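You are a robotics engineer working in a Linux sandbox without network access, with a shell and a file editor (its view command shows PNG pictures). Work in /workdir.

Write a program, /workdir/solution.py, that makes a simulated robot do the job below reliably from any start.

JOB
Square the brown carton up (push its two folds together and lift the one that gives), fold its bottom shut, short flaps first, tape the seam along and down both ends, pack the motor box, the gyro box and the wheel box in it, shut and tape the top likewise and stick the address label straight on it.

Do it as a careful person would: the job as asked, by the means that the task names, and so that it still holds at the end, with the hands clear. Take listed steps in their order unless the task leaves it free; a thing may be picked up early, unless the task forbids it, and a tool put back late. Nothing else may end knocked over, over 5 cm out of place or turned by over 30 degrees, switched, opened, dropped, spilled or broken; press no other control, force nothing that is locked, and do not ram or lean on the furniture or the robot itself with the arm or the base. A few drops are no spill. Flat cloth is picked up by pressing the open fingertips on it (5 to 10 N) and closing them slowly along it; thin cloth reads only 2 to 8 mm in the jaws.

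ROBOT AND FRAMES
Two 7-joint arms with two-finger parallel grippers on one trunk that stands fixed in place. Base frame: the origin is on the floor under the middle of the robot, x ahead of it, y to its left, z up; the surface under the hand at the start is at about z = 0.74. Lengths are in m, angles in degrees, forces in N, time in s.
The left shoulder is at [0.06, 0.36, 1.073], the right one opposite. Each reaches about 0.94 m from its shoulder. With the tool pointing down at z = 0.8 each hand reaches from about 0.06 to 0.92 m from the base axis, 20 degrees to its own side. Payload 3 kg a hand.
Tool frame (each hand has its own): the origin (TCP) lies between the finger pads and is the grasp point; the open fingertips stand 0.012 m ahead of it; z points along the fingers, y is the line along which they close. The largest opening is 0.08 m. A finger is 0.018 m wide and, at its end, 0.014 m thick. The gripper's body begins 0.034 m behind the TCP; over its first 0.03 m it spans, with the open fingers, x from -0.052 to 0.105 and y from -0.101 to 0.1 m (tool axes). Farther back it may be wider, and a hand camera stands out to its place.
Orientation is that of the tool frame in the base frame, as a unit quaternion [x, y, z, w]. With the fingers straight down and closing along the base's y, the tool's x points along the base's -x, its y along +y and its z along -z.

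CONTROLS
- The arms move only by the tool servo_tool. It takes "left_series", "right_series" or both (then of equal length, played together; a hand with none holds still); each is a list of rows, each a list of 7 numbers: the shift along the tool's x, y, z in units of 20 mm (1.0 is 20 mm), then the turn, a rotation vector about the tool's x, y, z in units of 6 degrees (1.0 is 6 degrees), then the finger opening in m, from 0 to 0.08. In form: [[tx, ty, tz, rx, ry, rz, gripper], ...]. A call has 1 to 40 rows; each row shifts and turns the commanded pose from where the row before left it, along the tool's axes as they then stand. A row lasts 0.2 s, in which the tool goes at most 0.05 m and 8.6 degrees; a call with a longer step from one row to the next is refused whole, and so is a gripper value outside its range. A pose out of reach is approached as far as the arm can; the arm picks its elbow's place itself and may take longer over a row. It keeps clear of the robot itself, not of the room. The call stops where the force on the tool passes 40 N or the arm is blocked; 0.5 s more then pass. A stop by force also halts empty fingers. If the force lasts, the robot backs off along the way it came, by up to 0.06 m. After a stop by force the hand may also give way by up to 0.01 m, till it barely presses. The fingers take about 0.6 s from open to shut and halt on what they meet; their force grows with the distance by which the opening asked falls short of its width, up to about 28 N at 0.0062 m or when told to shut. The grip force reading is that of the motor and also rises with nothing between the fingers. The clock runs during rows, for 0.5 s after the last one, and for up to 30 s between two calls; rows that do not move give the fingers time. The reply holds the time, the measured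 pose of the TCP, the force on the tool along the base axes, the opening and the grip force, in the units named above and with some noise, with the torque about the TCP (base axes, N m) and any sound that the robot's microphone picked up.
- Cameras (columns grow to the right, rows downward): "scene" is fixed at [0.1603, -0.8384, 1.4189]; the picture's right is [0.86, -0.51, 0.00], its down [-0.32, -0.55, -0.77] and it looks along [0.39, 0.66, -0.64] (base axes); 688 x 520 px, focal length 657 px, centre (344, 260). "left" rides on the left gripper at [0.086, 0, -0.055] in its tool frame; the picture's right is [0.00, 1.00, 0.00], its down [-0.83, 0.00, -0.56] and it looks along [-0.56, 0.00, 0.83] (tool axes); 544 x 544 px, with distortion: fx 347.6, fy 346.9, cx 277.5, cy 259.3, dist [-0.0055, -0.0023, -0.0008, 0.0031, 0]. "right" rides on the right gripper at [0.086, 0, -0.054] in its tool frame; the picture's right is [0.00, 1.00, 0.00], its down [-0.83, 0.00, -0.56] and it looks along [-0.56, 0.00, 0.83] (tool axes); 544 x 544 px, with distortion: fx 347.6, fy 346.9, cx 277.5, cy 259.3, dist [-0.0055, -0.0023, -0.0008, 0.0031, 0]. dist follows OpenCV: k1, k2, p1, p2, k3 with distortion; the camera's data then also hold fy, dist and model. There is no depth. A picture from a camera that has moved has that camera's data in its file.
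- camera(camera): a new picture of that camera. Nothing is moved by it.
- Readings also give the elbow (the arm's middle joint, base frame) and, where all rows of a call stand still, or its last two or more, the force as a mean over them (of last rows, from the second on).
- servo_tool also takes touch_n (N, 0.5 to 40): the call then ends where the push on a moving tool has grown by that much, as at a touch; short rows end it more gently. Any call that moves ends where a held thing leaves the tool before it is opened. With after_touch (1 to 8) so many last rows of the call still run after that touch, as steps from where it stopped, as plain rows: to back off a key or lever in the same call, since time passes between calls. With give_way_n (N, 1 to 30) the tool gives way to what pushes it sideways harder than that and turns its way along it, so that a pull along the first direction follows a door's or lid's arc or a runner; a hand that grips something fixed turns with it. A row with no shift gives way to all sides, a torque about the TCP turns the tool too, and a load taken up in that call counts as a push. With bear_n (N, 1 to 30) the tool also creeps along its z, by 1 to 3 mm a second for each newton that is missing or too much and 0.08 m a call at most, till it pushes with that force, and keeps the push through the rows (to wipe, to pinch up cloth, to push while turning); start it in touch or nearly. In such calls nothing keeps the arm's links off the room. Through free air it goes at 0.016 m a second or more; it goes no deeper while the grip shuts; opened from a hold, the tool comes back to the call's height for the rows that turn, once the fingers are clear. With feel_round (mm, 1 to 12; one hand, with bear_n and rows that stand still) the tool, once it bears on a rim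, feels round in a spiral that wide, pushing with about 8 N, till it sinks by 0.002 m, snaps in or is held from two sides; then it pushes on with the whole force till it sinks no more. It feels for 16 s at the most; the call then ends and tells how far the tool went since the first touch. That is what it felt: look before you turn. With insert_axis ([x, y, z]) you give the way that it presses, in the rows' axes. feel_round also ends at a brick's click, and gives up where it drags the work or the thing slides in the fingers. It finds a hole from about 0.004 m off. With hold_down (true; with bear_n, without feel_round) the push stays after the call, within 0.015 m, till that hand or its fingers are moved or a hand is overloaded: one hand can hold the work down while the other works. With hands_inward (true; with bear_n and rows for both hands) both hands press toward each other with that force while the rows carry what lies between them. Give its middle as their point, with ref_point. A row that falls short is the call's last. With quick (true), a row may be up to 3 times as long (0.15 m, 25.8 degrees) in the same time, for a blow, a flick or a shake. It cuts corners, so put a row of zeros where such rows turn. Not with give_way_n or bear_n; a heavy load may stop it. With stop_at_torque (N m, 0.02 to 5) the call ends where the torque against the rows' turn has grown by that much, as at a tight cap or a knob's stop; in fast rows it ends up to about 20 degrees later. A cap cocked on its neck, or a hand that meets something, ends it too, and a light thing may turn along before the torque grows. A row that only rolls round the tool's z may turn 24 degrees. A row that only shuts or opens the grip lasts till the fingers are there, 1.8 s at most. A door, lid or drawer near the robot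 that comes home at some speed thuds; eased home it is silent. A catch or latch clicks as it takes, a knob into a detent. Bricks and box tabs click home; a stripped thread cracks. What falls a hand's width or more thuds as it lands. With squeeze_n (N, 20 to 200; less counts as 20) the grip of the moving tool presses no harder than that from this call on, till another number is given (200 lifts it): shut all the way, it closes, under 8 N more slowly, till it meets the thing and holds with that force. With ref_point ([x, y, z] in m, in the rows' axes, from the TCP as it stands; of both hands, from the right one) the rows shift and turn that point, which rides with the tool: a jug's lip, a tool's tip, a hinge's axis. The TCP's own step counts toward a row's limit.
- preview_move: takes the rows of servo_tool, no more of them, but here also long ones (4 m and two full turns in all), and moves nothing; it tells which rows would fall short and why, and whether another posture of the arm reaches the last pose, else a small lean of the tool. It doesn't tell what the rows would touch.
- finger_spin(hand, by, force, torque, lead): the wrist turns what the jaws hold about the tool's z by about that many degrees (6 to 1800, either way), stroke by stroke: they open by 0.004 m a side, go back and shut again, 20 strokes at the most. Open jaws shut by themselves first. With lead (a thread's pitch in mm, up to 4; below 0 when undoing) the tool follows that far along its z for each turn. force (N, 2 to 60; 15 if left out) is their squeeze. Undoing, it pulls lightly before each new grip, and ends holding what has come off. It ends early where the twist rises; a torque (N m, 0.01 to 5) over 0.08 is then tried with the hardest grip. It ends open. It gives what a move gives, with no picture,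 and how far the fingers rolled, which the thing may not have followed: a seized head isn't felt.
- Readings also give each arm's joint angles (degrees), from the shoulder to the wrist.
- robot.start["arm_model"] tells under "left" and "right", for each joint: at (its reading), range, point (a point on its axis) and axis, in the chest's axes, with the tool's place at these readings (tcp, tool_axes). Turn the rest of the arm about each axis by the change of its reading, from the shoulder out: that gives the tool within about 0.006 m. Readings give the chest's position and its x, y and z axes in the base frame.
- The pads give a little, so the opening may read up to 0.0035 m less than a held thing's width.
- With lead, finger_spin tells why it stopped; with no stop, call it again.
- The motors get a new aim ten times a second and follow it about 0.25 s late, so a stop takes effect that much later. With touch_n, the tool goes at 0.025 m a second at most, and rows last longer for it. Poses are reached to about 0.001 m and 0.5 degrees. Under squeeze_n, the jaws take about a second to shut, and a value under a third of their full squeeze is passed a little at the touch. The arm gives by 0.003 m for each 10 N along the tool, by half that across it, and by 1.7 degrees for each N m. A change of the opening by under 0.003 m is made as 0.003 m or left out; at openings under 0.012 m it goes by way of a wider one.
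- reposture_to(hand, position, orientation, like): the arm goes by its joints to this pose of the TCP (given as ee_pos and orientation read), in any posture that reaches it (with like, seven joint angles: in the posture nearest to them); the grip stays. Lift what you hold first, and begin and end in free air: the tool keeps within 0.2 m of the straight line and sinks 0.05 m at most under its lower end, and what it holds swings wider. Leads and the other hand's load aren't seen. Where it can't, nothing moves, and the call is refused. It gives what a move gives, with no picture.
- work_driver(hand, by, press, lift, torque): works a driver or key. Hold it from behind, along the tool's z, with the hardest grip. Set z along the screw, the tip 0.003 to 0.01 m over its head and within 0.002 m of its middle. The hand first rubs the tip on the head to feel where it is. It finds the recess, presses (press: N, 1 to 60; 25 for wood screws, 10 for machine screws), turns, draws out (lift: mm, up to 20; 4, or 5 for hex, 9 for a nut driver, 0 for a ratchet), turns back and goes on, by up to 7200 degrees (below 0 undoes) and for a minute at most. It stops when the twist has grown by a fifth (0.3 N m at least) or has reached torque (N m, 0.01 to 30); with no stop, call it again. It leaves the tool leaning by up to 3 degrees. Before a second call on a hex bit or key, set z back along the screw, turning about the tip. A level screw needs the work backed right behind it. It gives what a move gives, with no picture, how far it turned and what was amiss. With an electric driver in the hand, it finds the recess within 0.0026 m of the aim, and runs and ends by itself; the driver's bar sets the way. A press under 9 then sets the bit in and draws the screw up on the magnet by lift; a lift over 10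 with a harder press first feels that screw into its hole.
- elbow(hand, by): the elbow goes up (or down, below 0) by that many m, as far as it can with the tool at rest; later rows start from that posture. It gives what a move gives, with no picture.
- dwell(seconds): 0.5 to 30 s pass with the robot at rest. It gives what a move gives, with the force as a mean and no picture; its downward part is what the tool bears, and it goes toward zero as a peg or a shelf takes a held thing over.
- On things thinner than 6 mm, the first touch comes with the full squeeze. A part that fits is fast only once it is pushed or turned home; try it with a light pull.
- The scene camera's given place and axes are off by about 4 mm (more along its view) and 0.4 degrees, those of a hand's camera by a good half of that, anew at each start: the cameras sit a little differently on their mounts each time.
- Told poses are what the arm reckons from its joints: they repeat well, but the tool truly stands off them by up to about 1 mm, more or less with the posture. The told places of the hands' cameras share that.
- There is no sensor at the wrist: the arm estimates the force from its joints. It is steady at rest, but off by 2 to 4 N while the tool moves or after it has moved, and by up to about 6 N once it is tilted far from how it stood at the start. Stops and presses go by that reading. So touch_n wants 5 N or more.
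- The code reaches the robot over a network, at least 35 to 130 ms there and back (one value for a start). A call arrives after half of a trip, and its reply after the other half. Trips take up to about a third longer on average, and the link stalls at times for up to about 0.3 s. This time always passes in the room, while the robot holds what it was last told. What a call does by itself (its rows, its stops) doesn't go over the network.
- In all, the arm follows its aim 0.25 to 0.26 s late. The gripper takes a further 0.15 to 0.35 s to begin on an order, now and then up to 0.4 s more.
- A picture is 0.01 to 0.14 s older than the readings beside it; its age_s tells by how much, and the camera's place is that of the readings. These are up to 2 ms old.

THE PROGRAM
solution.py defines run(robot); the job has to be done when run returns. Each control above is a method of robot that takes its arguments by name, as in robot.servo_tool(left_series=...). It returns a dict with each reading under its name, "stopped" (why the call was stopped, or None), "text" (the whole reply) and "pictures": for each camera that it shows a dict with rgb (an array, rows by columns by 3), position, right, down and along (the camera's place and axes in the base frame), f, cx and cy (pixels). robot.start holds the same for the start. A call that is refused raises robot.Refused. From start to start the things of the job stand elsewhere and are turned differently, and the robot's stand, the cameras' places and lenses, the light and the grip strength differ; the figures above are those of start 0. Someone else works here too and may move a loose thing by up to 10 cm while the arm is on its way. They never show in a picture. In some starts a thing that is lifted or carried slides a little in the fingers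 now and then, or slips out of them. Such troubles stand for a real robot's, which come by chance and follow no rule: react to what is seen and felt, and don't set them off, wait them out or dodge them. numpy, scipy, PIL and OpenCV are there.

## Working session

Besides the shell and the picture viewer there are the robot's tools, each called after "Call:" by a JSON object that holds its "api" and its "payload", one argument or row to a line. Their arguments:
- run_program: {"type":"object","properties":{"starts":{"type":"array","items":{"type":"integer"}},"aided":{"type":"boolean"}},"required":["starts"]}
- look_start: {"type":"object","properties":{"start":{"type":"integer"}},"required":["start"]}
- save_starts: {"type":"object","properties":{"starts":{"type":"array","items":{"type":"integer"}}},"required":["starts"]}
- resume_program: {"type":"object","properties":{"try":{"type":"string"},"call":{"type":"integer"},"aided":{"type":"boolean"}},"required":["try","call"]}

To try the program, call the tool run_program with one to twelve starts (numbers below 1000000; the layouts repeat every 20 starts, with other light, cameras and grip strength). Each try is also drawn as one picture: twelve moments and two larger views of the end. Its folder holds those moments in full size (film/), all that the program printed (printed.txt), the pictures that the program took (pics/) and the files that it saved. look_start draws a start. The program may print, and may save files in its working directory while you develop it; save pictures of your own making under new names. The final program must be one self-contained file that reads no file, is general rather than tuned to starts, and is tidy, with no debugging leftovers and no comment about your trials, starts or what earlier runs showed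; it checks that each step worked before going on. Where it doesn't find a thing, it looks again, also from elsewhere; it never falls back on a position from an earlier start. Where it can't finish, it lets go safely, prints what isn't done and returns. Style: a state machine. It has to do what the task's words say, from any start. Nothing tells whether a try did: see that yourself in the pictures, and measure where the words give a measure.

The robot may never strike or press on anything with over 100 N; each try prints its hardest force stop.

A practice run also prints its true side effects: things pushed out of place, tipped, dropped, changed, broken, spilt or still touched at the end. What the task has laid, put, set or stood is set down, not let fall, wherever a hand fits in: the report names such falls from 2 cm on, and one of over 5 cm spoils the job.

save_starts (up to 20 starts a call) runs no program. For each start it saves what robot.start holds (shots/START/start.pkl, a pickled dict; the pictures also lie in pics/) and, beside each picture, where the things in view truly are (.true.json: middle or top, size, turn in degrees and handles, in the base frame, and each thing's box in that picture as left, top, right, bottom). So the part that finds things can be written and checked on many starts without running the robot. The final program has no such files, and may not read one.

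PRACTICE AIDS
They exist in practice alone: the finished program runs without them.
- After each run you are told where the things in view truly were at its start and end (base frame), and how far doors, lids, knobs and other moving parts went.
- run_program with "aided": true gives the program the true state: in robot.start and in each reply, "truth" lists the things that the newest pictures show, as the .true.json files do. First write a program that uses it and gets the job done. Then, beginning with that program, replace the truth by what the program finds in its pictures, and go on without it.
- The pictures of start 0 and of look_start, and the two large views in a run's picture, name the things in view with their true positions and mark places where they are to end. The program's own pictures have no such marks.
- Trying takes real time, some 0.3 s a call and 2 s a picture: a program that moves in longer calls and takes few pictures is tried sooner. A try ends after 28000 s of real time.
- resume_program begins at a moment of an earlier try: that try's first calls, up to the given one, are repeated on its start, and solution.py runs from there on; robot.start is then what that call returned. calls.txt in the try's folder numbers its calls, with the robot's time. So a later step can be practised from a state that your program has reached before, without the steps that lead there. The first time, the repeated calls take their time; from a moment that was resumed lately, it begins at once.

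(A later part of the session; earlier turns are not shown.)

```bash
cd /workdir; cat src/d_eyes.py
```

```text
# ---------------------------------------------------------------- seeing

def bridged(image, reach):
    """The image with its gaps filled, where they are at most twice that many pixels wide in some direction."""
    filled = []
    for angle in range(0, 180, 30):
        line, way = np.zeros((2 * reach + 1,) * 2, np.uint8), np.round(reach * vec(cos(angle), sin(angle))).astype(int)
        cv2.line(line, (reach - way).tolist(), (reach + way).tolist(), 1)
        filled.append(cv2.morphologyEx(image, cv2.MORPH_CLOSE, line | line[::-1, ::-1]))
    return np.max(filled, 0)


# How well a pixel's redness, yellowness and brightness suit a colour.
COLOURS = {
    "card": lambda r, y, b: ramp(r, 0.04, 0.11) * ramp(y, 0.07, 0.15) * ramp(r, 0.5, 0.42) * np.maximum(ramp(y, 0.52, 0.44), ramp(b, -0.8, -0.65)),
    "red": lambda r, y, b: ramp(r - np.maximum(y, 0), 0.15, 0.3),
    "motor box": lambda r, y, b: ramp(-r - y, 0.15, 0.27),
    "gyro box": lambda r, y, b: np.maximum(ramp(y - r, 0.12, 0.28), ramp(b, -0.1, 0.05) * ramp(y - r, 0.02, 0.06)) * ramp(r, -0.03, -0.09),
    "wheel box": lambda r, y, b: np.maximum(ramp(r, 0.42, 0.5), ramp(r - y / 2, 0.09, 0.15)) * ramp(y, -0.02, 0.03) * ramp(r + b, -0.9, -0.7),
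    "dark": lambda r, y, b: ramp(b, -0.4, -0.6) * ramp(np.abs(r + 0.04), 0.16, 0.1) * ramp(np.abs(y + 0.05), 0.2, 0.13),
    "white": lambda r, y, b: ramp(b, -0.55, -0.35) * ramp(np.hypot(r, y), 0.2, 0.1),
}


def table_tones(tones, rgb):
    """The redness, yellowness and brightness of the white table."""
    red, yellow, bright = tones
    pale = (np.abs(red - 0.05) < 0.14) & (np.abs(yellow - 0.1) < 0.17) & (bright > np.percentile(bright, 97) - 0.5)
    white = pale & (np.max(rgb, 2) < 250)
    if white.sum() < 2000:
        white = bright >= np.percentile(bright, 90)
    return np.array([np.median(red[white]), np.median(yellow[white]), np.median(bright[pale | white])], np.float32)


class View:
    """A hand camera's picture, with its colours taken relative to the white table."""

    def __init__(self, picture, hand, opening, white=None):
        self.hand = hand
        self.eye = Pose(vec(*picture["position"]), np.column_stack([picture[axis] for axis in ("right", "down", "along")]))
        self.focal, self.centre = vec(picture["f"], picture.get("fy", picture["f"])), vec(picture["cx"], picture["cy"])
        self.dist = vec(*picture.get("dist", [0] * 5))
        light = np.log(cv2.GaussianBlur(np.asarray(picture["rgb"], np.float32), (0, 0), 0.8) + 8)
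        tones = np.stack([light[..., 0] - light[..., 1], light[..., 1] - light[..., 2], light[..., 1]])
        self.white = table_tones(tones, picture["rgb"]) if white is None else white
        self.red, self.yellow, self.bright = tones - self.white[:, None, None]
        self.free = np.ones(self.bright.shape, np.uint8)
        finger = corners((-0.013, opening / 2 - 0.003, -0.034), (0.014, opening / 2 + 0.03, 0.016))
        for part in (finger, finger * vec(1, -1, 1), corners((-0.02, -0.1, -0.04), (0.023, 0.1, -0.033))):
            self.hide(hand(part))
        self.maps = {}

    def hide(self, part):
        """Leaves out what lies behind that convex part."""
        cv2.fillConvexPoly(self.free, cv2.convexHull(self.pixels(part).astype(np.int32)), 0)

    def correct(self, mount_error):
        self.eye = Pose(self.eye(mount_error), self.eye.R)
        return self

    def votes(self, colour):
        """1 where that colour shows, -1 where it doesn't, 0 behind the fingers."""
        if colour not in self.maps:
            match = COLOURS[colour](self.red, self.yellow, self.bright).astype(np.float32)
            if colour in BOXES:
                glare = ramp(self.bright, 0.15, 0.3)
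                match = np.maximum(bridged(match, int(5.5 / (self.eye.p[2] - TABLE))), glare / 2)
            self.maps[colour] = (2 * match - 1) * self.free
        return self.maps[colour]

    def pixels(self, points):
        local = (points - self.eye.p) @ self.eye.R
        xy = local[..., :2] / np.maximum(local[..., 2:], 0.01)
        k1, k2, p1, p2, _ = self.dist
        r2 = np.minimum((xy ** 2).sum(-1, keepdims=True), 2)
        tangential = vec(p2, p1)
        return (xy * (1 + k1 * r2 + k2 * r2 ** 2 + 2 * (xy @ tangential)[..., None]) + r2 * tangential) * self.focal + self.centre

    def sample(self, image, points):
        """The image's values at those points; nan where they aren't seen."""
        pixels = self.pixels(points).astype(np.float32)
        rows = pixels.reshape(-1, pixels.shape[-2], 2)
        image = np.where(self.free, image, np.float32("nan"))
        return cv2.remap(image, rows, None, cv2.INTER_LINEAR, borderValue=math.nan).reshape(pixels.shape[:-1])

    def count(self, colour, parts):
        """The sum of the votes within the outline of those convex parts, and the outline's area."""
        outlines = [self.pixels(part) for part in parts]
        points, size = np.vstack(outlines), self.free.shape[::-1]
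        low, high = (np.clip(corner, 0, size).astype(int) for corner in (points.min(0), points.max(0) + 2))
        if (high <= low).any():
            return 0.0, 0
        mask = np.zeros((high - low)[::-1], np.uint8)
        for outline in outlines:
            cv2.fillConvexPoly(mask, cv2.convexHull((16 * (outline - low)).astype(np.int32)), 1, shift=4)
        area = cv2.countNonZero(mask)
        return cv2.mean(self.votes(colour)[low[1]:high[1], low[0]:high[0]], mask)[0] * area, area

    def shows(self, colour, part):
        votes, area = self.count(colour, [part])
        return votes > 0.1 * area


PADS = np.array([[0.002, -0.0445, 0.0004], [0.002, 0.0445, 0.0004]])  # the middles of the dark pads, with the jaws wide open


def find_mount_error(views):
    """How far a camera sits from its told place, in its own axes, by where its views show the pads."""
    view, brightest = views[0], np.max([view.bright for view in views], 0)
    pads, seen = view.hand(PADS), []
    for corner in np.maximum(view.pixels(pads).astype(int) - 75, 0):
        window = brightest[corner[1]:corner[1] + 150, corner[0]:corner[0] + 150]
        dark = cv2.morphologyEx((window < np.percentile(window, 8) + 0.5).astype(np.uint8), cv2.MORPH_OPEN, np.ones((7, 7)))
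        _, _, stats, middles = cv2.connectedComponentsWithStats(dark)
        seen.append(corner + middles[1 + stats[1:, cv2.CC_STAT_AREA].argmax()])
    error = least_squares(lambda shift: (view.pixels(pads - view.eye.R @ shift) - seen).ravel(), ORIGIN, x_scale=0.001).x
    return error if np.linalg.norm(error) < 0.012 else ORIGIN


def mosaic(views, image, xs, ys, z):
    """Each view's image on a level plane: rows along x, columns along y."""
    points = np.stack(np.meshgrid(xs, ys, [z], indexing="ij"), -1)[:, :, 0]
    return np.array([view.sample(image(view), points) for view in views])


def mean_seen(images):
    seen = np.isfinite(images)
    return np.where(seen, images, 0).sum(0) / np.maximum(seen.sum(0), 1)


def spots(views, colour, z, radius, xs, ys, count=3):
    """Where, within those ranges, most of a disc at that height has the colour."""
    step = 0.004
    xs, ys = np.arange(*xs, step), np.arange(*ys, step)
    image = mean_seen(mosaic(views, lambda view: view.votes(colour) + 1, xs, ys, z)).astype(np.float32)
    size = 2 * round(radius / step) + 1
    image = cv2.filter2D(image, -1, cv2.getStructuringElement(cv2.MORPH_ELLIPSE, (size, size)).astype(np.float32), borderType=cv2.BORDER_CONSTANT)
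    found, least = [], image.max() / 2
    while len(found) < count and image.max() > least:
        i, j = np.unravel_index(image.argmax(), image.shape)
        found.append(vec(xs[i], ys[j], 0))
        cv2.circle(image, (int(j), int(i)), size, 0, -1)
    return found


def agreement(views, layers):
    """The votes for a model, given as layers of (colour, weight, convex parts), and the most that there could be."""
    counts = [(weight * votes, max(weight, 0) * area) for colour, weight, parts in layers for view in views
              for votes, area in [view.count(colour, parts)]]
    return np.sum(counts, 0)


def fit(views, model, guesses, steps):
    """The model's values that suit the views best, and how well they do (1 at best)."""
    loss = lambda values: -agreement(views, model(*values))[0]
    values = vec(*min(guesses, key=loss))
    for scale in (1, 0.4, 0.12):
        simplex = values + scale * np.vstack([np.zeros(len(values)), np.diag(steps)])
        values = minimize(loss, values, method="Nelder-Mead", options=dict(initial_simplex=simplex, maxfev=22 * len(values))).x
    votes, most = agreement(views, model(*values))
    return values, votes / max(most, 1)


class Shape(NamedTuple):
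    """How a rigid thing looks, in its own frame."""
    name: str
    height: float  # of its frame
    layers: list
    mark: np.ndarray  # the middle of a patch in the first layer's colour
    radius: float  # of that patch
    least: float  # agreement by which it counts as found
    period: int = 360


LABEL = corners((-0.045, -0.03, 0), (0.045, 0.03, 0))
LABEL_ON_FEEDER, LABEL_ON_CARTON = place(-0.038, 0, 0), place(0, 0.032, LID)

FLAT = Shape("carton", TABLE, [("card", 1, [corners((-FLAT_LENGTH, -FLAT_WIDTH, 0.002), (FLAT_LENGTH, FLAT_WIDTH, 0.009))])],
             0.01 * Z, 0.12, 0.7, 180)
GUN = Shape("tape gun", GUN_HEIGHT,
            [("red", 1, [HANDLE, ROLL + circle(0.037, 24) + 0.026 * Z])],
            ROLL + 0.026 * Z, 0.037, 0.5)
FEEDER = Shape("label feeder", TABLE + 0.075,
               [("dark", 1, [corners((-0.059, -0.06, -0.075), (0.059, 0.06, 0)), LABEL_ON_FEEDER(LABEL)]),
                ("dark", -2, [LABEL_ON_FEEDER(LABEL)])], -0.025 * Z, 0.06, 0.4)
STUCK_LABEL = Shape("label", ON_BOTTOM + LID, [("white", 2, [LABEL]), ("white", -1, [LABEL + 0.007 * np.sign(LABEL)])],
                    ORIGIN, 0.03, 0.3, 180)


def box_shape(name, floor=TABLE):
    half = BOXES[name] / 2
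    return Shape(name, floor + half[2], [(name, 1, [corners(-half, half)])], half * Z, 0.03, 0.15, 180)


def fit_shape(views, shape, marks, yaws):
    """The pose of the thing, whose mark is near one of those points."""
    def pose(x, y, yaw):
        return put(shape.mark, vec(x, y, shape.height + shape.mark[2]), turned(Z, wrap(yaw)))

    def model(*values):
        frame = pose(*values)
        return [(colour, weight, [frame(part) for part in parts]) for colour, weight, parts in shape.layers]

    fits = [fit(views, model, [(*mark[:2], yaw) for yaw in yaws], (0.012, 0.012, 8)) for mark in marks]
    values, quality = max(fits, key=lambda fitted: agreement(views, model(*fitted[0]))[0], default=(ORIGIN, 0))
    if quality < shape.least:
        raise Unseen(shape.name)
    return pose(*values)


def find(views, shape, xs, ys):
    """The pose of the thing, wherever within those ranges it is."""
    marks = spots(views, shape.layers[0][0], shape.height + shape.mark[2], shape.radius, xs, ys)
    return fit_shape(views, shape, marks, range(0, shape.period, 6))


def find_near(views, shape, pose, within=0.13):
    x, y, _ = pose(shape.mark)
    return find(views, shape, (x - within, x + within), (y - within, y + within))


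def find_again(views, shape, pose, within=0.012):
    """The pose of the thing from close by; it has to be about where it was."""
    found = fit_shape(views, shape, [pose(shape.mark)], [pose.yaw])
    expect(apart(found, pose) < within and found.angle_to(pose) < 10, f"the {shape.name} has moved")
    return found


WORK_X, WORK_Y = (0.2, 0.9), (-0.55, 0.15)


def find_flat(views):
    """The flat carton, its x toward the fold that is farther from the slits in its upper layer."""
    flat = find(views, FLAT, WORK_X, WORK_Y)

    def slit(pose):
        points = np.stack(np.meshgrid(np.linspace(-0.04, -0.021, 20), np.r_[-0.1:-0.055:10j, 0.055:0.1:10j], [0.01]), -1)[:, :, 0]
        profiles = np.array([view.sample(view.bright, pose(points)) for view in views])
        return mean_seen((profiles.max(2) - profiles.min(2)).ravel())

    return max((flat, flat @ twist(Z, 180)), key=slit) @ place(-0.003, 0, 0)


def find_table(views):
    """The x of the table's front edge and the y of its left edge."""
    def edge(values, profile):
        rise = cv2.filter2D(profile, -1, np.sign(np.arange(-3.0, 4))[:, None], borderType=cv2.BORDER_REPLICATE)
        if rise.max() < 1:
            raise Unseen("table's edge")
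        return values[rise.argmax()]

    image = lambda xs, ys: mean_seen(mosaic(views, lambda view: (view.votes("white") + 1) / 2, xs, ys, TABLE))
    xs, ys = np.arange(0.2, 0.55, 0.003), np.arange(0.38, 0, -0.003)
    front = edge(xs, np.percentile(image(xs, np.arange(-0.45, 0.1, 0.01)), 80, axis=1))
    return front, edge(ys, np.percentile(image(front + np.arange(0.01, 0.15, 0.005), ys), 70, axis=0))


def find_leaflet(views, front):
    """The line of shadow at the foot of the leaflet that stands behind the work; its x runs across that line."""
    xs, ys = np.arange(0.36, 0.6, 0.002), np.arange(-0.12, 0.12, 0.008)
    points = np.stack(np.meshgrid(xs, ys, [0], indexing="ij"), -1)[:, :, 0]
    frames, strength = [place(front, -0.2, TABLE, yaw) for yaw in np.arange(-14, 14.1, 0.7)], []
    for frame in frames:
        bright = np.array([view.sample(view.bright, frame(points)) for view in views])
        beside = np.minimum(np.roll(bright, 9, 1), np.roll(bright, -3, 1))
        strength.append(np.median(mean_seen(np.clip(beside - bright, 0, 0.2) * (beside > -0.5)), 1))
    strength = np.array(strength)[:, 9:-3]
    strong = np.flatnonzero(strength.max(0) > max(0.03, 0.6 * strength.max()))
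    if not strong.size:
        raise Unseen("leaflet")
    nearest = strength[:, :strong[0] + 6]
    row, column = np.unravel_index(nearest.argmax(), nearest.shape)
    return frames[row] @ place(xs[9 + column], 0, 0)


FLAPS = {"far": X, "near": -X, "left": Y, "right": -Y}  # each with the way that its wall faces


def carton_shape(depth, shear, flaps):
    """The body, down to that depth, and the flaps, folded in by those angles."""
    half = vec(LENGTH + BOARD, WIDTH + BOARD, 0)
    parts = [corners(-half - depth * Z, half + LONG_HINGE * Z)]
    for outward, angle in zip(FLAPS.values(), flaps):
        hinge = outward * half + Z * (SHORT_HINGE if outward[0] else LONG_HINGE)
        tip = hinge + FLAP * (Z * cos(angle) - outward * sin(angle))
        side = np.cross(Z, outward) * half
        parts.append(np.array([hinge - side, hinge + side, tip - 0.96 * side, tip + 0.96 * side]))
    return [part + np.outer(part[:, 1], X) * sin(shear) for part in parts]


def find_tube(views, guess):
    """The squared carton lying on its side, and by how much its end walls lean."""
    def model(x, y, yaw, shear):
        frame = place(x, y, ON_SIDE, yaw) @ twist(X, 90)
        return [("card", 1, [frame(part) for part in carton_shape(FLAT_WIDTH, shear, [0] * 4)])]

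    starts = [guess.p, *spots(views, "card", ON_SIDE, 0.1, WORK_X, WORK_Y, 1)]
    (x, y, yaw, shear), quality = fit(views, model, [(*start[:2], guess.yaw + by, 0) for start in starts for by in range(-90, 90, 10)], (0.01, 0.01, 5, 8))
    if quality < 0.8:
        raise Unseen("carton")
    return place(x, y, ON_SIDE, TIP_YAW + wrap(yaw - TIP_YAW, 180)), shear


def find_carton(views, guess, flaps):
    """The upright carton and its flaps' angles. An angle that hardly shows in the outline stays as expected."""
    z, angles = guess.p[2], dict(flaps)

    def model(x, y, yaw, shear=0, **changed):
        parts = carton_shape(z - TABLE, shear, {**angles, **changed}.values())
        return [("card", 1, [place(x, y, z, yaw)(part) for part in parts])]

    def merit(flap, angle):
        return agreement(views, model(*values, **{flap: angle}))[0] - 2500 * min((angle - flaps[flap]) ** 2 / 1600, 1)

    starts = [guess.p, *spots(views, "card", z, 0.08, WORK_X, WORK_Y, 1)]
    guesses = [(*start[:2], guess.yaw + by, 0) for start in starts for by in range(-90, 90, 10)]
    values, _ = fit(views, model, guesses, (0.01, 0.01, 5, 3))
    for steps in (range(-160, 161, 10), range(-8, 9, 2)):
        for flap, angle in angles.items():
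            angles[flap] = max((angle + by for by in steps if -90 <= angle + by <= 90), key=lambda trial: merit(flap, trial))
        values, quality = fit(views, model, [values], (0.004, 0.004, 2, 3))
    if quality < 0.55:
        raise Unseen("carton")
    return place(*values[:2], z, values[2]), angles


def find_slip(view, colour, body, ways):
    """How far a body, given in the hand's frame, has tipped between the fingers and slid those ways."""
    def slip(pitch, *slides):
        return Pose(np.dot(slides, ways), turned(Y, pitch))

    guesses = [(pitch, slide, *[0] * len(ways[1:])) for pitch in range(-40, 41, 5) for slide in (0, -0.008, 0.008)]
    values, quality = fit([view], lambda *values: [(colour, 1, [(view.hand @ slip(*values))(body)])], guesses, [3] + [0.003] * len(ways))
    expect(quality > 0.15, "thing in the hand", Unseen)
    return slip(*values)


def find_gun_grip(view):
    """The hand's pose in the frame of the gun, by the well-lit part of the handle."""
    view.hide(view.hand(corners((-0.06, -0.04, -0.012), (0.022, 0.04, -0.012))))
    grip = GUN_GRIP @ Pose(ORIGIN, find_slip(view, "red", GUN_GRIP.inverse()(HANDLE), [Y]).R.T)
    return grip if grip.angle_to(GUN_GRIP) > 1.5 else GUN_GRIP


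def tape_shows(views, face, xs):
    """Whether, at each of those x, the middle of a face differs in colour from its two sides in one of the views."""
    strips = [np.linspace(y - 0.009, y + 0.009, 9) for y in (-0.046, 0, 0.046)]
    points = face(np.stack(np.meshgrid(xs, np.concatenate(strips), [0], indexing="ij"), -1)[:, :, 0])
    contrasts = []
    for view in views:
        tones = np.array([view.sample(image, points) for image in (view.red, view.yellow / 2)])
        contrasts.append(np.hypot(*np.median(tones.reshape(2, -1, 3, 9), 3) @ vec(-0.5, 1, -0.5)))
    return (np.array(contrasts) > 0.022).any(0).all()


def is_taped(views, carton):
    """Whether tape runs along the lid and down both ends; the first view faces the far end, the other the near one."""
    ends = [carton @ Pose(outward * (LENGTH + BOARD) + LID * Z, axes(outward, -Z)) for outward in (X, -X)]
    return (tape_shows(views, carton.shifted(LID * Z), np.linspace(-0.085, 0.085, 9))
            and all(tape_shows([view], end, (0.014, 0.022, 0.03)) for view, end in zip(views, ends)))
```

```bash
cd /workdir; cat src/e_room.py
```

```text
# ---------------------------------------------------------------- where there is room

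def frame_points(low, high, step):
    """Points along the edges of a box."""
    lines = [np.linspace(a, b, math.ceil((b - a) / step) + 1) for a, b in zip(low, high)]
    points = np.stack(np.meshgrid(*lines), -1).reshape(-1, 3)
    return points[(np.isclose(points, low) | np.isclose(points, high)).sum(1) >= 2]


def hand_points(opening):
    return np.vstack([frame_points(low, high, max(0.016, 0.45 * np.subtract(high, low).min())) for low, high in hand_parts(opening)])


def swept(frame, beats, opening):
    """The outlines of the hands at all those beats."""
    return np.vstack([(frame @ pose)(hand_points(opening)) for beat in beats for pose in beat.values()])


def underside(*clouds):
    """The lowest of those points in each small square of the table."""
    points = np.vstack(clouds)
    points = points[np.argsort(points[:, 2])]
    return points[np.unique(np.round(points[:, :2] / 0.008), axis=0, return_index=True)[1]]


def footprint(half_x, half_y):
    """Points on the table, closely along a rectangle's rim and more sparsely within."""
    inner = np.meshgrid(span(-half_x, half_x, 0.025), span(-half_y, half_y, 0.025), [TABLE])
    return np.vstack([frame_points((-half_x, -half_y, TABLE), (half_x, half_y, TABLE), 0.01),
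                      np.stack(inner, -1).reshape(-1, 3)])


def grid(xs, ys):
    """Shifts on the table, a centimetre apart, within those two ranges."""
    return np.stack(np.meshgrid(*(np.arange(low, high + 0.005, 0.01) for low, high in (xs, ys)), [0]), -1).reshape(-1, 3)


def level(pose):
    return place(*pose.p[:2], 0, pose.yaw)


def between(stops):
    """Poses close together on the way through those stops."""
    return [a.blend(b, share) for a, b in zip(stops, stops[1:])
            for share in span(0, 1, 1 / max(np.linalg.norm(b.p - a.p) / 0.012, a.angle_to(b) / 4, 1))]


class Block(NamedTuple):
    """An upright prism on the table: a rectangle about the pose, widened by a radius."""
    pose: Pose
    half: tuple
    top: float
    radius: float = 0.0

    def clearance(self, points, shifts=ORIGIN[None]):
        """How near those points come, for each of the shifts."""
        points = points[points[:, 2] < TABLE + self.top + ENOUGH]
        offsets = (points[:, :2] - self.pose.p[:2]) @ self.pose.R[:2, :2]
        x, y = (np.abs(offsets[:, i] + shifts[:, :2] @ self.pose.R[:2, i:i + 1]) - self.half[i] for i in (0, 1))
        aside = np.hypot(np.maximum(x, 0), np.maximum(y, 0)) + np.minimum(np.maximum(x, y), 0) - self.radius
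        above = points[:, 2] - TABLE - self.top
        distance = np.hypot(np.maximum(aside, 0), np.maximum(above, 0)) + np.minimum(np.maximum(aside, above), 0)
        return distance.min(1, initial=ENOUGH)


class Plan(NamedTuple):
    way: list
    points: np.ndarray  # all that moves there, in the base frame
    score: float


ENOUGH, SCANT = 0.02, 0.006  # clearances: more than the one is no better, less than the other is a risk
SHIFT_COST = 0.009  # the clearance that it is worth to leave a box where it lies


def worth(clearance):
    return clearance + 3 * np.minimum(clearance - SCANT, 0)


class Room:
    """What stands on the table, as last seen, and the choice of places for the work."""

    def __init__(self, front, left, leaflet, gun, feeder, boxes):
        self.front, self.left, self.leaflet = front, left, leaflet
        self.gun, self.feeder, self.boxes = gun, feeder, boxes
        self.right = gun.p[1] - 0.07

    def box_blocks(self, but=None):
        return [Block(box, BOXES[name][:2] / 2, BOXES[name][2]) for name, box in self.boxes.items() if name != but]

    def clearance(self, points, shifts=ORIGIN[None], also=()):
        """How near those points come to anything but the boxes, for each of the shifts."""
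        gun = self.gun
        blocks = [Block(self.feeder, (0.059, 0.06), 0.075), Block(self.feeder @ place(-0.06, 0, 0), (0.023, 0.03), 0.076),
                  Block(gun @ place(*ROLL), (0, 0), 0.058, ROLL_RADIUS), Block(gun @ place(-0.035, 0, 0), (0.066, 0.012), 0.043),
                  Block(gun @ place(0.11, -0.02, 0), (0.097, 0.026), 0.058),
                  Block(place(0.6, self.right - 0.5, 0), (0.5, 0.5), 0.06), *also]
        facing = self.leaflet.R @ vec(-cos(LEAFLET_LEAN), 0, sin(LEAFLET_LEAN))
        ahead = ((points - self.leaflet.p) @ facing).min() + shifts @ facing
        return np.min([ahead] + [block.clearance(points, shifts) for block in blocks], 0)

    def on_table(self, points, shifts):
        """How far those points stay from the table's edges, for each of the shifts."""
        return np.minimum(points[:, 0].min() + shifts[:, 0] - self.front, self.left - points[:, 1].max() - shifts[:, 1])

    def judge(self, points, shifts, least, tidying):
        """The worth of the clearance; while tidying, a box in the way counts as the cost of shifting it."""
        least, cost = np.minimum(least, self.clearance(points, shifts)), 0
        for block in self.box_blocks():
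            clear = block.clearance(points, shifts)
            shifted = tidying & (clear < SCANT)
            least, cost = np.where(shifted, least, np.minimum(least, clear)), cost + SHIFT_COST * shifted
        return worth(least) - cost

    def places(self, body, feet, shifts, yaws, dislike, tidying, count=1):
        """The best places for a body that stands on those feet."""
        found = []
        for yaw in yaws:
            turn = twist(Z, yaw)
            score = self.judge(turn(body), shifts, self.on_table(turn(feet), shifts), tidying) - dislike(shifts, yaw)
            found += [(score[i], turn.shifted(shifts[i])) for i in np.argsort(-score)[:max(1, count // 4)]]
        found.sort(key=lambda entry: -entry[0])
        return [Plan([pose], pose(body), score) for score, pose in found[:count]]

    def place_to_square(self, flat, tidying=False):
        """The way of the flat carton to where both hands can get at its folds."""
        flat, sheet = level(flat), footprint(FLAT_LENGTH, FLAT_WIDTH)
        body = underside(sheet, swept(place(0, 0, TABLE), [at_both_folds()], 0.04))
        feet = np.vstack([footprint(FLAT_LENGTH - 0.01, 0.05), footprint(FLAT_LENGTH + 0.025, 0.03)])

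        def dislike(shifts, yaw):
            x, y = shifts.T[:2]
            cramped = np.maximum(0.44 + 0.002 * max(-95 - yaw, 0) - x, 0) + np.maximum(x - 0.6, 0) + np.maximum(np.abs(y + 0.21) - 0.11, 0)
            effort = np.linalg.norm(shifts - flat.p, axis=1) + 0.002 * abs(wrap(yaw - flat.yaw))
            return 0.04 * effort + 0.3 * cramped + 4e-5 * max(abs(yaw - TIP_YAW) - 7, 0)

        here, = self.places(body, feet, flat.p[None], [flat.yaw], dislike, tidying)
        plans = [Plan([], here.points, here.score + 0.002)] if -124 < flat.yaw < -36 else []
        lies_free = self.judge(flat(sheet), ORIGIN[None], SCANT, False)[0]
        for plan in self.places(body, feet, grid((0.42, 0.6), (-0.32, -0.1)), range(-122, -36, 5), dislike, tidying, 40):
            goal = plan.way[0]
            for way in ([goal], [Pose(goal.p, flat.R), goal], [Pose(flat.p, goal.R), goal]):
                trail = np.vstack([pose(sheet) for pose in between([flat, *way])])
                squeeze = self.judge(trail, ORIGIN[None], SCANT, False)[0] - lies_free
                plans.append(Plan(way, underside(plan.points, trail), plan.score + min(squeeze, 0) / 2 - 1e-4 * len(way)))
        return max(plans, key=lambda plan: plan.score)

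    def place_to_tip(self, tube, tidying=False):
        """Where the tube is taken from the sides: as it lies, if that will do."""
        tube, sheet = level(tube), footprint(0.1, FLAT_WIDTH)
        body = underside(sheet, swept(place(0, 0, ON_SIDE), [tube_clamp(0), tube_clamp(0.018)], CLAMP_OPENING))
        dislike = lambda shifts, yaw: awkward_tip(shifts, yaw) + 0.02 * np.linalg.norm(shifts - tube.p, axis=1)
        best, = self.places(body, sheet * vec(1, 0.5, 1), grid((0.45, 0.58), (-0.3, -0.06)), (-98, TIP_YAW, -86), dislike, tidying)
        here, = self.places(body, sheet * vec(1, 0.5, 1), tube.p[None], [tube.yaw], dislike, tidying)
        return here if here.score > best.score - 0.008 else best

    def place_to_stand(self, tidying=False):
        """Where the tube is stood on its top flaps and can be turned round."""
        body = underside(footprint(0.11, 0.08), circle(0.125) + TABLE * Z,
                         swept(place(0, 0, ON_FLAPS) @ twist(X, -90), [tube_clamp(0), tube_clamp(0.018)], CLAMP_OPENING))
        dislike = lambda shifts, yaw: awkward_tip(shifts, yaw) + 0.02 * np.linalg.norm(shifts - WORK_MIDDLE, axis=1)
        return self.places(body, circle(0.115), grid((0.45, 0.58), (-0.31, -0.06)), (-98, TIP_YAW, -86), dislike, tidying)[0]

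    def bench(self, end, tidying=False):
        """Where the carton stands while that end is shut and taped."""
        carton = place(0, 0, ON_FLAPS if end == "bottom" else ON_BOTTOM)
        gun = np.vstack([ROLL + circle(ROLL_RADIUS) + side * 0.029 * Z for side in (-1, 1)] + [ROLLER + circle(0.012)])
        clouds = [footprint(0.1, 0.072), (carton @ gun_at(LENGTH + 0.025, LID - TAIL, FAR_LEAN))(gun)]
        if end == "bottom":
            clouds += [circle(0.125) + TABLE * Z,
                       swept(carton @ twist(Y, 180), [side_clamp(-45, 0), side_clamp(-45, 0.02)], 0.06)]
        else:
            clouds += [swept(carton, [side_clamp(30, 0), side_clamp(30, 0.02), on_long_flaps(-75), in_long_flaps(-85)], 0.06)]
        hand_work = [Block(self.gun, (0.04, 0.102), 0.0)]
        if end == "top":
            hand_work.append(Block(self.feeder @ place(-0.155, -0.015, 0), (0.095, 0.045), 0.0))

        def dislike(shifts, yaw):
            x, y = (shifts - WORK_MIDDLE).T[:2]
            spare = yaw - handy_yaw(shifts)
            askew = 0.0008 * np.maximum(np.abs(spare) - 2, 0) + 0.004 * np.maximum(-spare - (3 if end == "bottom" else 8), 0)
            near_end = shifts + turned(Z, yaw) @ (-LENGTH * X) - SHOULDER[RIGHT]
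            cramped = np.maximum(0.35 - np.hypot(*near_end.T[:2]), 0) + 0.3 * np.maximum(-0.045 - x, 0)
            in_the_way = sum(ENOUGH - block.clearance(twist(Z, yaw)(clouds[0]), shifts) for block in hand_work)
            return askew + cramped + in_the_way + 0.03 * np.hypot(x, y)

        return self.places(underside(*clouds), footprint(0.11, 0.08), grid((0.45, 0.58), (-0.31, -0.05)), range(-6, 28, 3), dislike, tidying)[0]

    def grasps(self, name, box, carton, shifts=ORIGIN[None]):
        """Both ways round to take that box, each with the hand's clearance for each of the shifts."""
        size, found = BOXES[name], []
        for frame in (box, box @ twist(Z, 180)):
            hand = place(*frame.p[:2], TABLE + size[2] / 2, frame.yaw) @ box_grip(size)
            clear = self.clearance(underside(hand(hand_points(size[1] + GRASP_SLACK))), shifts,
                                   self.box_blocks(name) + [open_carton(carton)])
            found.append((hand, clear - strain(LEFT, hand.shifted(shifts.mean(0)))))
        return found

    def grasp(self, name, carton):
        hand, clear = max(self.grasps(name, self.boxes[name], carton), key=lambda grasp: grasp[1][0])
        return hand, clear[0]

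    def box_in_the_way(self, flat):
        """A box that would hinder the work or cannot be taken where it lies, and how to shift it."""
        square = self.place_to_square(flat, True)
        later = [self.place_to_tip([flat, *square.way][-1] @ TUBE_ON_FLAT, True), self.place_to_stand(True),
                 self.bench("bottom", True), self.bench("top", True)]
        needed, carton = np.vstack([plan.points for plan in later]), later[-1].way[0]
        sheet = level(flat)(footprint(FLAT_LENGTH, FLAT_WIDTH))
        for name, block in zip(self.boxes, self.box_blocks()):
            if (min(block.clearance(needed)[0], self.grasp(name, carton)[1] + 0.002) < SCANT
                    or block.clearance(square.points)[0] < min(SCANT, block.clearance(sheet)[0] - 0.002)):
                return name, *self.shift_of(name, carton, underside(needed, square.points), Block(flat, (FLAT_LENGTH, FLAT_WIDTH), 0.011))
        return None

    def shift_of(self, name, carton, keep_clear, obstacle):
        """The way to slide a box to where it is out of the way and can be taken, with the touch and opening for it."""
        size, box = BOXES[name], level(self.boxes[name])
        body, blocks = footprint(*size[:2] / 2), self.box_blocks(name) + [obstacle]
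        shifts = grid((box.p[0] - 0.16, box.p[0] + 0.16), (box.p[1] - 0.08, box.p[1] + 0.16))
        goals = []
        for by in range(-90, 91, 15):
            turn = twist(Z, box.yaw + by)
            least = np.min([self.clearance(turn(body), shifts, blocks), self.on_table(turn(body), shifts),
                            Block(turn, size[:2] / 2, size[2]).clearance(keep_clear, -shifts),
                            np.maximum(*(clear for _, clear in self.grasps(name, turn, carton, shifts)))], 0)
            score = worth(least) - 0.06 * np.linalg.norm(shifts - box.p, axis=1) - 5e-5 * abs(by)
            goals += [(score[i], turn.shifted(shifts[i])) for i in np.argsort(-score)[:6]]
        options = []
        lies_free = min(self.clearance(box(body), also=blocks)[0], SCANT)
        for score, goal in goals:
            way = [box, *between([box, goal])]
            trail = self.clearance(np.vstack([pose(body) for pose in way]), also=blocks)[0] - lies_free
            for spin in range(0, 360, 90):
                opening = size[1 - spin // 90 % 2] - 0.032
                touch = Pose(vec(0, 0, TABLE + size[2] + 0.012), turned(Z, spin) @ DOWN)
                hand = np.vstack([(pose @ touch)(hand_points(opening)) for pose in way[::3] + way[-1:]])
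                clear = self.clearance(hand, also=blocks)[0] - max(strain(LEFT, pose @ touch) for pose in (box, goal))
                options.append((score + 3 * min(trail, 0) + worth(min(clear, 0.01)) + 0.02 * opening, [box, goal], touch, opening))
        return max(options, key=lambda option: option[0])[1:]


WORK_MIDDLE = vec(0.52, -0.17, 0)
TIP_YAW = -92
TUBE_ON_FLAT = place(-0.03, 0, ON_SIDE - TABLE)


def handy_yaw(points):
    """The yaw of a seam there from which on the right arm has room for the gun at its near end."""
    x, y = (points - WORK_MIDDLE).T[:2]
    return 16 - 115 * x + 55 * y - 180 * y ** 2


def awkward_tip(shifts, yaw):
    """How much the wrists are cramped when they tip the tube there."""
    x, y = shifts.T[:2]
    outside = np.maximum(0.47 - x, 0) + np.maximum(x - 0.58, 0) + np.maximum(np.abs(y + 0.17) - 0.12, 0)
    return 0.4 * outside + 0.0015 * np.maximum(np.abs(yaw - TIP_YAW - 35 * (y + 0.19)) - 6, 0)


def strain(hand, pose):
    """A cost, as a loss of clearance, for a wrist far from the middle of its range."""
    angle = abs(wrist_angle(hand, pose)[0] - WRIST_MIDDLE)
    return 1e-5 * angle + 0.002 * max(angle - 135, 0)


def open_carton(carton):
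    return Block(carton, (0.102, 0.128), 0.16)
```

```bash
cd /workdir; head -c 16000 src/f_job.py
```

```text
# ---------------------------------------------------------------- the job

class Roller:
    """Leads the tape gun's roller over the carton and learns from its touch where it truly is."""

    def __init__(self, arms, carton, grip, station):
        self.arms, self.carton, self.grip, self.station = arms, carton, grip, station
        self.skew = np.clip(handy_yaw(carton.p) - carton.yaw, 0, 12)
        self.shift = 0.0  # of the carton along its seam
        self.slid = 0.0  # how much farther the gun sticks out of the hand than it should
        self.rest = ORIGIN  # what give reads in free air
        self.gap = arms.gap(RIGHT)

    def go(self, *stations):
        """Through those stations of (x, z, lean); after a stop it goes on from where it is, once."""
        way = [self.carton @ gun_at(*station, self.skew).shifted(self.shift * X) @ self.grip.shifted(-self.slid * X)
               for station in close_stations(self.station, *stations)]
        self.station = stations[-1]
        try:
            self.arms.move({RIGHT: way + way[-1:]})
        except Lost:
            raise
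        except Trouble:
            reached = min(range(len(way)), key=lambda i: np.linalg.norm(way[i].p - self.arms.aim[RIGHT].p))
            self.arms.move({RIGHT: way[reached:] + way[-1:]}, step=0.004)

    def give(self):
        """How far the roller stays behind its aim, in the carton's axes."""
        roller = self.grip.inverse()(ROLLER)
        return (self.arms.pose(RIGHT)(roller) - self.arms.aim[RIGHT](roller)) @ self.carton.R - self.rest

    def bear(self, normal, give):
        """Presses the roller on the face with that normal till the arm gives by that much, or the jaws begin to."""
        for _ in range(7):
            excess = self.give() @ normal - give
            if abs(excess) < 0.001 or 0.002 - give < excess < 0 and self.arms.gap(RIGHT) > self.gap + 0.0005:
                return
            excess = np.clip(excess, -0.0055, 0.012)
            self.shift += normal[0] * excess / 0.9
            self.slid += normal[2] * excess / cos(self.station[2])
            self.go(self.station + 0.0015 * vec(-normal[2], normal[0], 0))
        raise Trouble("the roller did not find the carton")

    def begin(self, x, z, lean):
        """Sets the roller on the far end and rolls it up a little, ever harder till the tape is heard to unwind."""
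        for give in (0.006, 0.0075, 0.009):
            self.go((x + 0.02, z - 0.006, lean))
            self.rest = self.rest + self.give()
            self.arms.heard = ""
            self.go((x, z, lean))
            self.bear(X, give)
            self.go((x, z + 0.022, lean))
            if "rip" in self.arms.heard:
                return
            self.go((x + 0.02, z + 0.022, lean))
        raise Trouble("the tape did not stick")

    def climb(self, goal):
        """Leads the roller over the far edge to that x: upward while it is held back, else onward."""
        for _ in range(14):
            if self.give()[0] > 0.003:
                self.slid += 0.003
                self.go(self.station)
            elif self.station[0] > goal:
                self.go(self.station - 0.004 * X)
            else:
                return
        raise Trouble("the roller did not get over the edge")

    def cut(self):
        """Tips the gun forward till its blade is heard to part the tape."""
        x, z, lean = self.station
        self.arms.heard = ""
        for by in range(8, 29, 4):
            self.go((x, z - 0.0004 * (by + 2), lean + by))
            if "snap" in self.arms.heard:
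                return
        raise Trouble("the tape was not cut")

    def leave(self):
        """Takes the gun off the carton, up and to the right."""
        x, z, lean = self.station
        clear = x + math.copysign(0.028, x) * (z < LID)
        self.go((clear, z, lean), (clear, LID + 0.05, 0.6 * lean), (np.clip(x, -LENGTH, LENGTH), LID + 0.08, 0))
        self.arms.shift([RIGHT], vec(-x, -0.15, 0))


STEPS = ("square the carton up", "fold the bottom shut", "tape the bottom", *(f"pack the {name}" for name in BOXES),
         "fold the top shut", "tape the top", "stick the label on")
PACKING = {"motor box": (-1, 0.005), "gyro box": (-1, 0.0225), "wheel box": (1, 0.0)}  # the end and the hand's height
MOST_TROUBLES = 4  # in one state at one stage of the job


class Job:
    """The state machine. A state looks, checks the step before it, does its own and returns the next state.

    After trouble the job goes on with self.fallback, which is the same state unless that has named another.
    """

    def __init__(self, robot):
        self.arms = Arms(robot)
        self.mount_errors = dict.fromkeys(HANDS, ORIGIN)
        self.whites = dict.fromkeys(HANDS)
        self.room = self.flat = self.tube = self.carton = self.flaps = self.bench = self.fallback = None
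        self.end = "bottom"
        self.done = set()
        self.visits, self.troubles = Counter(), Counter()
        self.visit = 0

    def run(self):
        state = self.survey
        while state:
            state = self.step(state)
        self.let_go()
        undone = [step for step in STEPS if step not in self.done]
        print("Not done: " + ", ".join(undone) + "." if undone else "The job is done.")

    def step(self, state):
        stage = state.__name__, self.end, sum(step.startswith("pack") for step in self.done)
        self.visits[stage] += 1
        self.visit, self.fallback = self.visits[stage], state
        try:
            return state()
        except Trouble as trouble:
            print(f"{state.__name__}: {trouble}")
            self.troubles[stage] += 1
            return self.fallback if self.troubles[stage] < MOST_TROUBLES else None

    def let_go(self):
        """Sets down what a hand still holds and takes the hands away."""
        arms = self.arms
        with suppress(Trouble):
            for hand in filter(arms.holds, HANDS):
                arms.shift([hand], (TABLE + 0.012 - arms.aim[hand].p[2]) * Z, touch_n=6)
                arms.grip(hand, min(arms.gap(hand) + 0.02, 0.08))
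        with suppress(Trouble):
            arms.park()

    # -- looking

    def picture(self, hand):
        arms = self.arms
        arms.dwell(0.5)
        view = View(arms.robot.camera(camera=hand)["pictures"][hand], arms.pose(hand), arms.gap(hand), self.whites[hand])
        self.whites[hand] = view.white
        return view.correct(self.mount_errors[hand])

    def look(self, viewpoints):
        self.arms.travel({hand: within_reach(hand, pose) for hand, pose in viewpoints.items()}, opening=0.08)
        return [self.picture(hand) for hand in viewpoints]

    def seek(self, viewpoints, finder):
        """What the finder sees from the first of a few viewpoints that shows it."""
        for attempt in range(2):
            with suppress(Unseen):
                return finder(self.look(viewpoints(attempt)))
        return finder(self.look(viewpoints(2)))

    def see(self, hand, shape, last_seen):
        return self.seek(lambda attempt: {hand: above(last_seen(shape.mark), attempt)},
                         lambda views: find_near(views, shape, last_seen))

    def see_flat(self):
        self.flat = self.seek(lambda attempt: {RIGHT: above(self.flat.p + 0.03 * X, attempt)}, find_flat)
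        return self.flat

    def see_tube(self):
        guess = self.tube
        self.tube, shear = self.seek(lambda attempt: around(guess, attempt), lambda views: find_tube(views, guess))
        expect(abs(shear) < 12, "the carton is not square")
        return self.tube

    def see_carton(self):
        for _ in range(2):
            guess = self.carton
            self.carton, self.flaps = self.seek(lambda attempt: around(guess, attempt),
                                                lambda views: find_carton(views, guess, self.flaps))
            if apart(guess, self.carton) < 0.04:
                break
        return self.carton

    def check(self, condition, trouble, fallback):
        if not condition:
            self.fallback = fallback
            raise Trouble(trouble)

    # -- moving

    def work(self, frame, beats, **options):
        return self.arms.move(at(frame, beats), **options)

    def reach(self, frame, beat, **options):
        self.arms.travel({hand: frame @ pose for hand, pose in beat.items()}, **options)

    def carry(self, frames, beat, **options):
        """Moves a frame through those poses while the hands keep their places in it."""
        self.arms.move({hand: [frame @ pose for frame in frames] for hand, pose in beat.items()}, **options)

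    def check_clamp(self):
        expect(self.arms.squeeze() > 0.002, "the carton is not between the hands", Lost)

    def slide(self, hand, way, touch):
        """From just above, presses the fingertips on a thing and draws it along; touch is the hand's pose in its frame."""
        self.carry([way[0].shifted(0.003 * Z)], {hand: touch}, step=0.012)
        self.carry([way[0].shifted(-0.005 * Z)], {hand: touch}, step=0.003)
        self.carry([frame.shifted(-0.005 * Z) for frame in between(way)], {hand: touch})
        self.arms.shift([hand], 0.04 * Z, step=0.015)

    def shift_box(self, name, way, touch, opening):
        self.arms.travel({LEFT: (way[0] @ touch).shifted(0.05 * Z)}, opening=opening)
        find_again([self.picture(LEFT)], box_shape(name), self.room.boxes[name])
        self.slide(LEFT, way, touch)
        self.room.boxes[name] = self.see(LEFT, box_shape(name), way[-1])

    # -- states: making ready

    def survey(self):
        aside = (0, 0.05, -0.05)[(self.visit - 1) % 3]
        views = []
        for x, elevation in ((0.45, 84), (0.66, 78)):
            views += self.look({hand: viewpoint(vec(x, y + aside, TABLE), 180, elevation, 0.5)
                                for hand, y in ((LEFT, 0.06), (RIGHT, -0.34))})
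        for hand, own in zip(HANDS, (views[0::2], views[1::2])):
            error = find_mount_error(own)
            self.mount_errors[hand] = self.mount_errors[hand] + error
            for view in own:
                view.correct(error)
        front, left = find_table(views)
        self.flat = find_flat(views)
        self.room = Room(front, left, find_leaflet(views, front), find(views, GUN, WORK_X, (-0.7, -0.2)),
                         find(views, FEEDER, WORK_X, (-0.25, 0.35)),
                         {name: find(views, box_shape(name), WORK_X, (-0.3, 0.35)) for name in BOXES})
        self.arms.park()
        return self.make_room

    def make_room(self):
        self.fallback = self.survey
        shift = self.visit <= 6 and self.room.box_in_the_way(self.flat)
        if not shift:
            self.arms.park([LEFT])
            return self.place_flat
        self.shift_box(*shift)
        return self.make_room

    def place_flat(self):
        self.fallback = self.survey
        flat = self.see_flat()
        way = [level(flat), *self.room.place_to_square(flat).way]
        if apart(flat, way[-1]) < 0.004 and flat.angle_to(way[-1]) < 2 or self.visit > 6:
            return self.square_up
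        touch = Pose(vec(0, 0, TABLE + 0.023), turned(Z, -way[0].blend(way[-1], 0.5).yaw) @ DOWN)
        self.arms.travel({RIGHT: (way[0] @ touch).shifted(0.05 * Z)}, opening=0.08)
        find_again([self.picture(RIGHT)], FLAT, flat, 0.025)
        last = way[-1].p - way[-2].p
        beyond = place(*(way[-1].p + last * 0.003 / max(np.linalg.norm(last), 0.003)),
                       way[-1].yaw + np.clip(wrap(way[-1].yaw - way[0].yaw), -3, 3))
        self.slide(RIGHT, way + [beyond], touch)
        self.flat = way[-1].shifted(TABLE * Z)
        return self.place_flat

    # -- states: squaring the carton and standing it up

    def square_up(self):
        arms, flat = self.arms, self.flat
        self.fallback = self.survey
        self.reach(flat.shifted(0.05 * Z), at_both_folds(), opening=0.04)
        find_again([self.picture(hand) for hand in HANDS], FLAT, flat)
        self.work(flat.shifted(0.008 * Z), [at_both_folds()], step=0.02)
        self.work(flat, [at_both_folds()], step=0.003)
        self.work(flat, [{LEFT: backstop(-0.007)}], step=0.0015, touch_n=6)
        floor = (flat.inverse() @ arms.aim[LEFT]).p[2] - backstop().p[2] + 0.0003
        self.work(flat, [{LEFT: backstop(floor), RIGHT: at_fold(0.138, 0.0082)}], step=0.004)
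        self.tube, self.fallback = flat @ TUBE_ON_FLAT, self.place_tube
        for stretch in ((2, 48, 2), (48, 58, 1), (58, 68, 1), (68, 98, 2)):
            beats = [{LEFT: backstop(floor + rise), RIGHT: at_fold(x, z)} for x, z, rise in map(opening_arc, span(*stretch))]
            try:
                self.work(flat, beats)
            except Trouble:
                self.work(flat, beats, step=0.002)
        away = [beats[-1][LEFT].shifted(by) for by in (-0.02 * X, -0.03 * X + 0.08 * Z, -0.03 * X + 0.125 * Z)]
        self.work(flat, [{LEFT: pose} for pose in (*away, on_top_wall(95, floor + 0.02))], step=0.03)
        self.work(flat, [{LEFT: on_top_wall(95, floor)}], step=0.004)
        self.work(flat, [{RIGHT: beats[-1][RIGHT].shifted(by)} for by in (0.004 * X + 0.008 * Z, 0.04 * X + 0.06 * Z)], step=0.008)
        self.work(flat, [{LEFT: on_top_wall(angle, floor)} for angle in span(95, 133, 2)])
        arms.dwell(10)
        self.work(flat, [{LEFT: on_top_wall(angle, floor + 0.008 * ramp(angle, 125, 95))} for angle in span(133, 95, 4)])
        arms.shift([LEFT], 0.05 * Z, step=0.01)
        return self.place_tube

    def place_tube(self):
        self.fallback = self.turn_to_bench if self.carton else self.survey
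        tube = self.see_tube()
        self.done.add("square the carton up")
        self.fallback = self.place_tube
        goal = self.room.place_to_tip(tube).way[0].shifted(ON_SIDE * Z)
        if apart(tube, goal) < 0.004 and tube.angle_to(goal) < 2 or self.visit > 2:
            return self.stand_up
        self.arms.park()
        self.reach(tube, tube_hold(0.025, 0.06), opening=HOLD_OPENING)
        with self.arms.undone_on_trouble():
            self.work(tube, [tube_hold(0.015)], step=0.02)
            self.work(tube, [tube_hold(-0.004)], step=0.004)
            self.check_clamp()
            self.carry(between([tube, tube.shifted(0.09 * Z), goal.shifted(0.09 * Z)]), tube_hold(-0.004))
            self.check_clamp()
            self.work(goal, [tube_hold(-0.004, 0.012)], step=0.012)
            self.work(goal, [tube_hold(-0.004)], step=0.004)
        self.tube = goal
        self.work(goal, [tube_hold(0.015)], step=0.006)
        self.work(goal, [tube_hold(0.025, 0.06)])
        return self.place_tube

    def stand_up(self):
        tube, goal = self.tube, self.room.place_to_stand().way[0].shifted(ON_FLAPS * Z)
        lifted, stood = tube.shifted(0.12 * Z), goal @ twist(X, -90)
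        self.carton, self.flaps, self.fallback = goal @ twist(Z, 180), dict.fromkeys(FLAPS, 0), self.place_tube
        self.arms.park()
        self.reach(tube.shifted(0.1 * Z), tube_clamp(0.03), opening=CLAMP_OPENING)
        with self.arms.undone_on_trouble():
            self.work(tube, [tube_clamp(0.018)], step=0.025)
            self.work(tube, [tube_clamp(-0.004)], step=0.004)
            self.work(lifted, [tube_clamp(-0.004)], step=0.012)
            self.check_clamp()
            self.carry([lifted.blend(goal.shifted(0.08 * Z), share) @ twist(X, -90 * share) for share in span(0, 1, 1 / 18)],
                       tube_clamp(-0.004))
            self.check_clamp()
            self.work(stood.shifted(0.015 * Z), [tube_clamp(-0.004)], step=0.015)
            self.work(stood, [tube_clamp(-0.004)], step=0.005)
        self.fallback = self.turn_to_bench
        self.work(stood, [tube_clamp(0.018)], step=0.006)
        self.work(stood.shifted(0.15 * Z), [tube_clamp(0.05)])
        self.arms.park()
        return self.turn_to_bench

    def turn_to_bench(self):
        arms, carton = self.arms, self.see_carton()
        bench = self.bench = self.bench or self.room.benc
```

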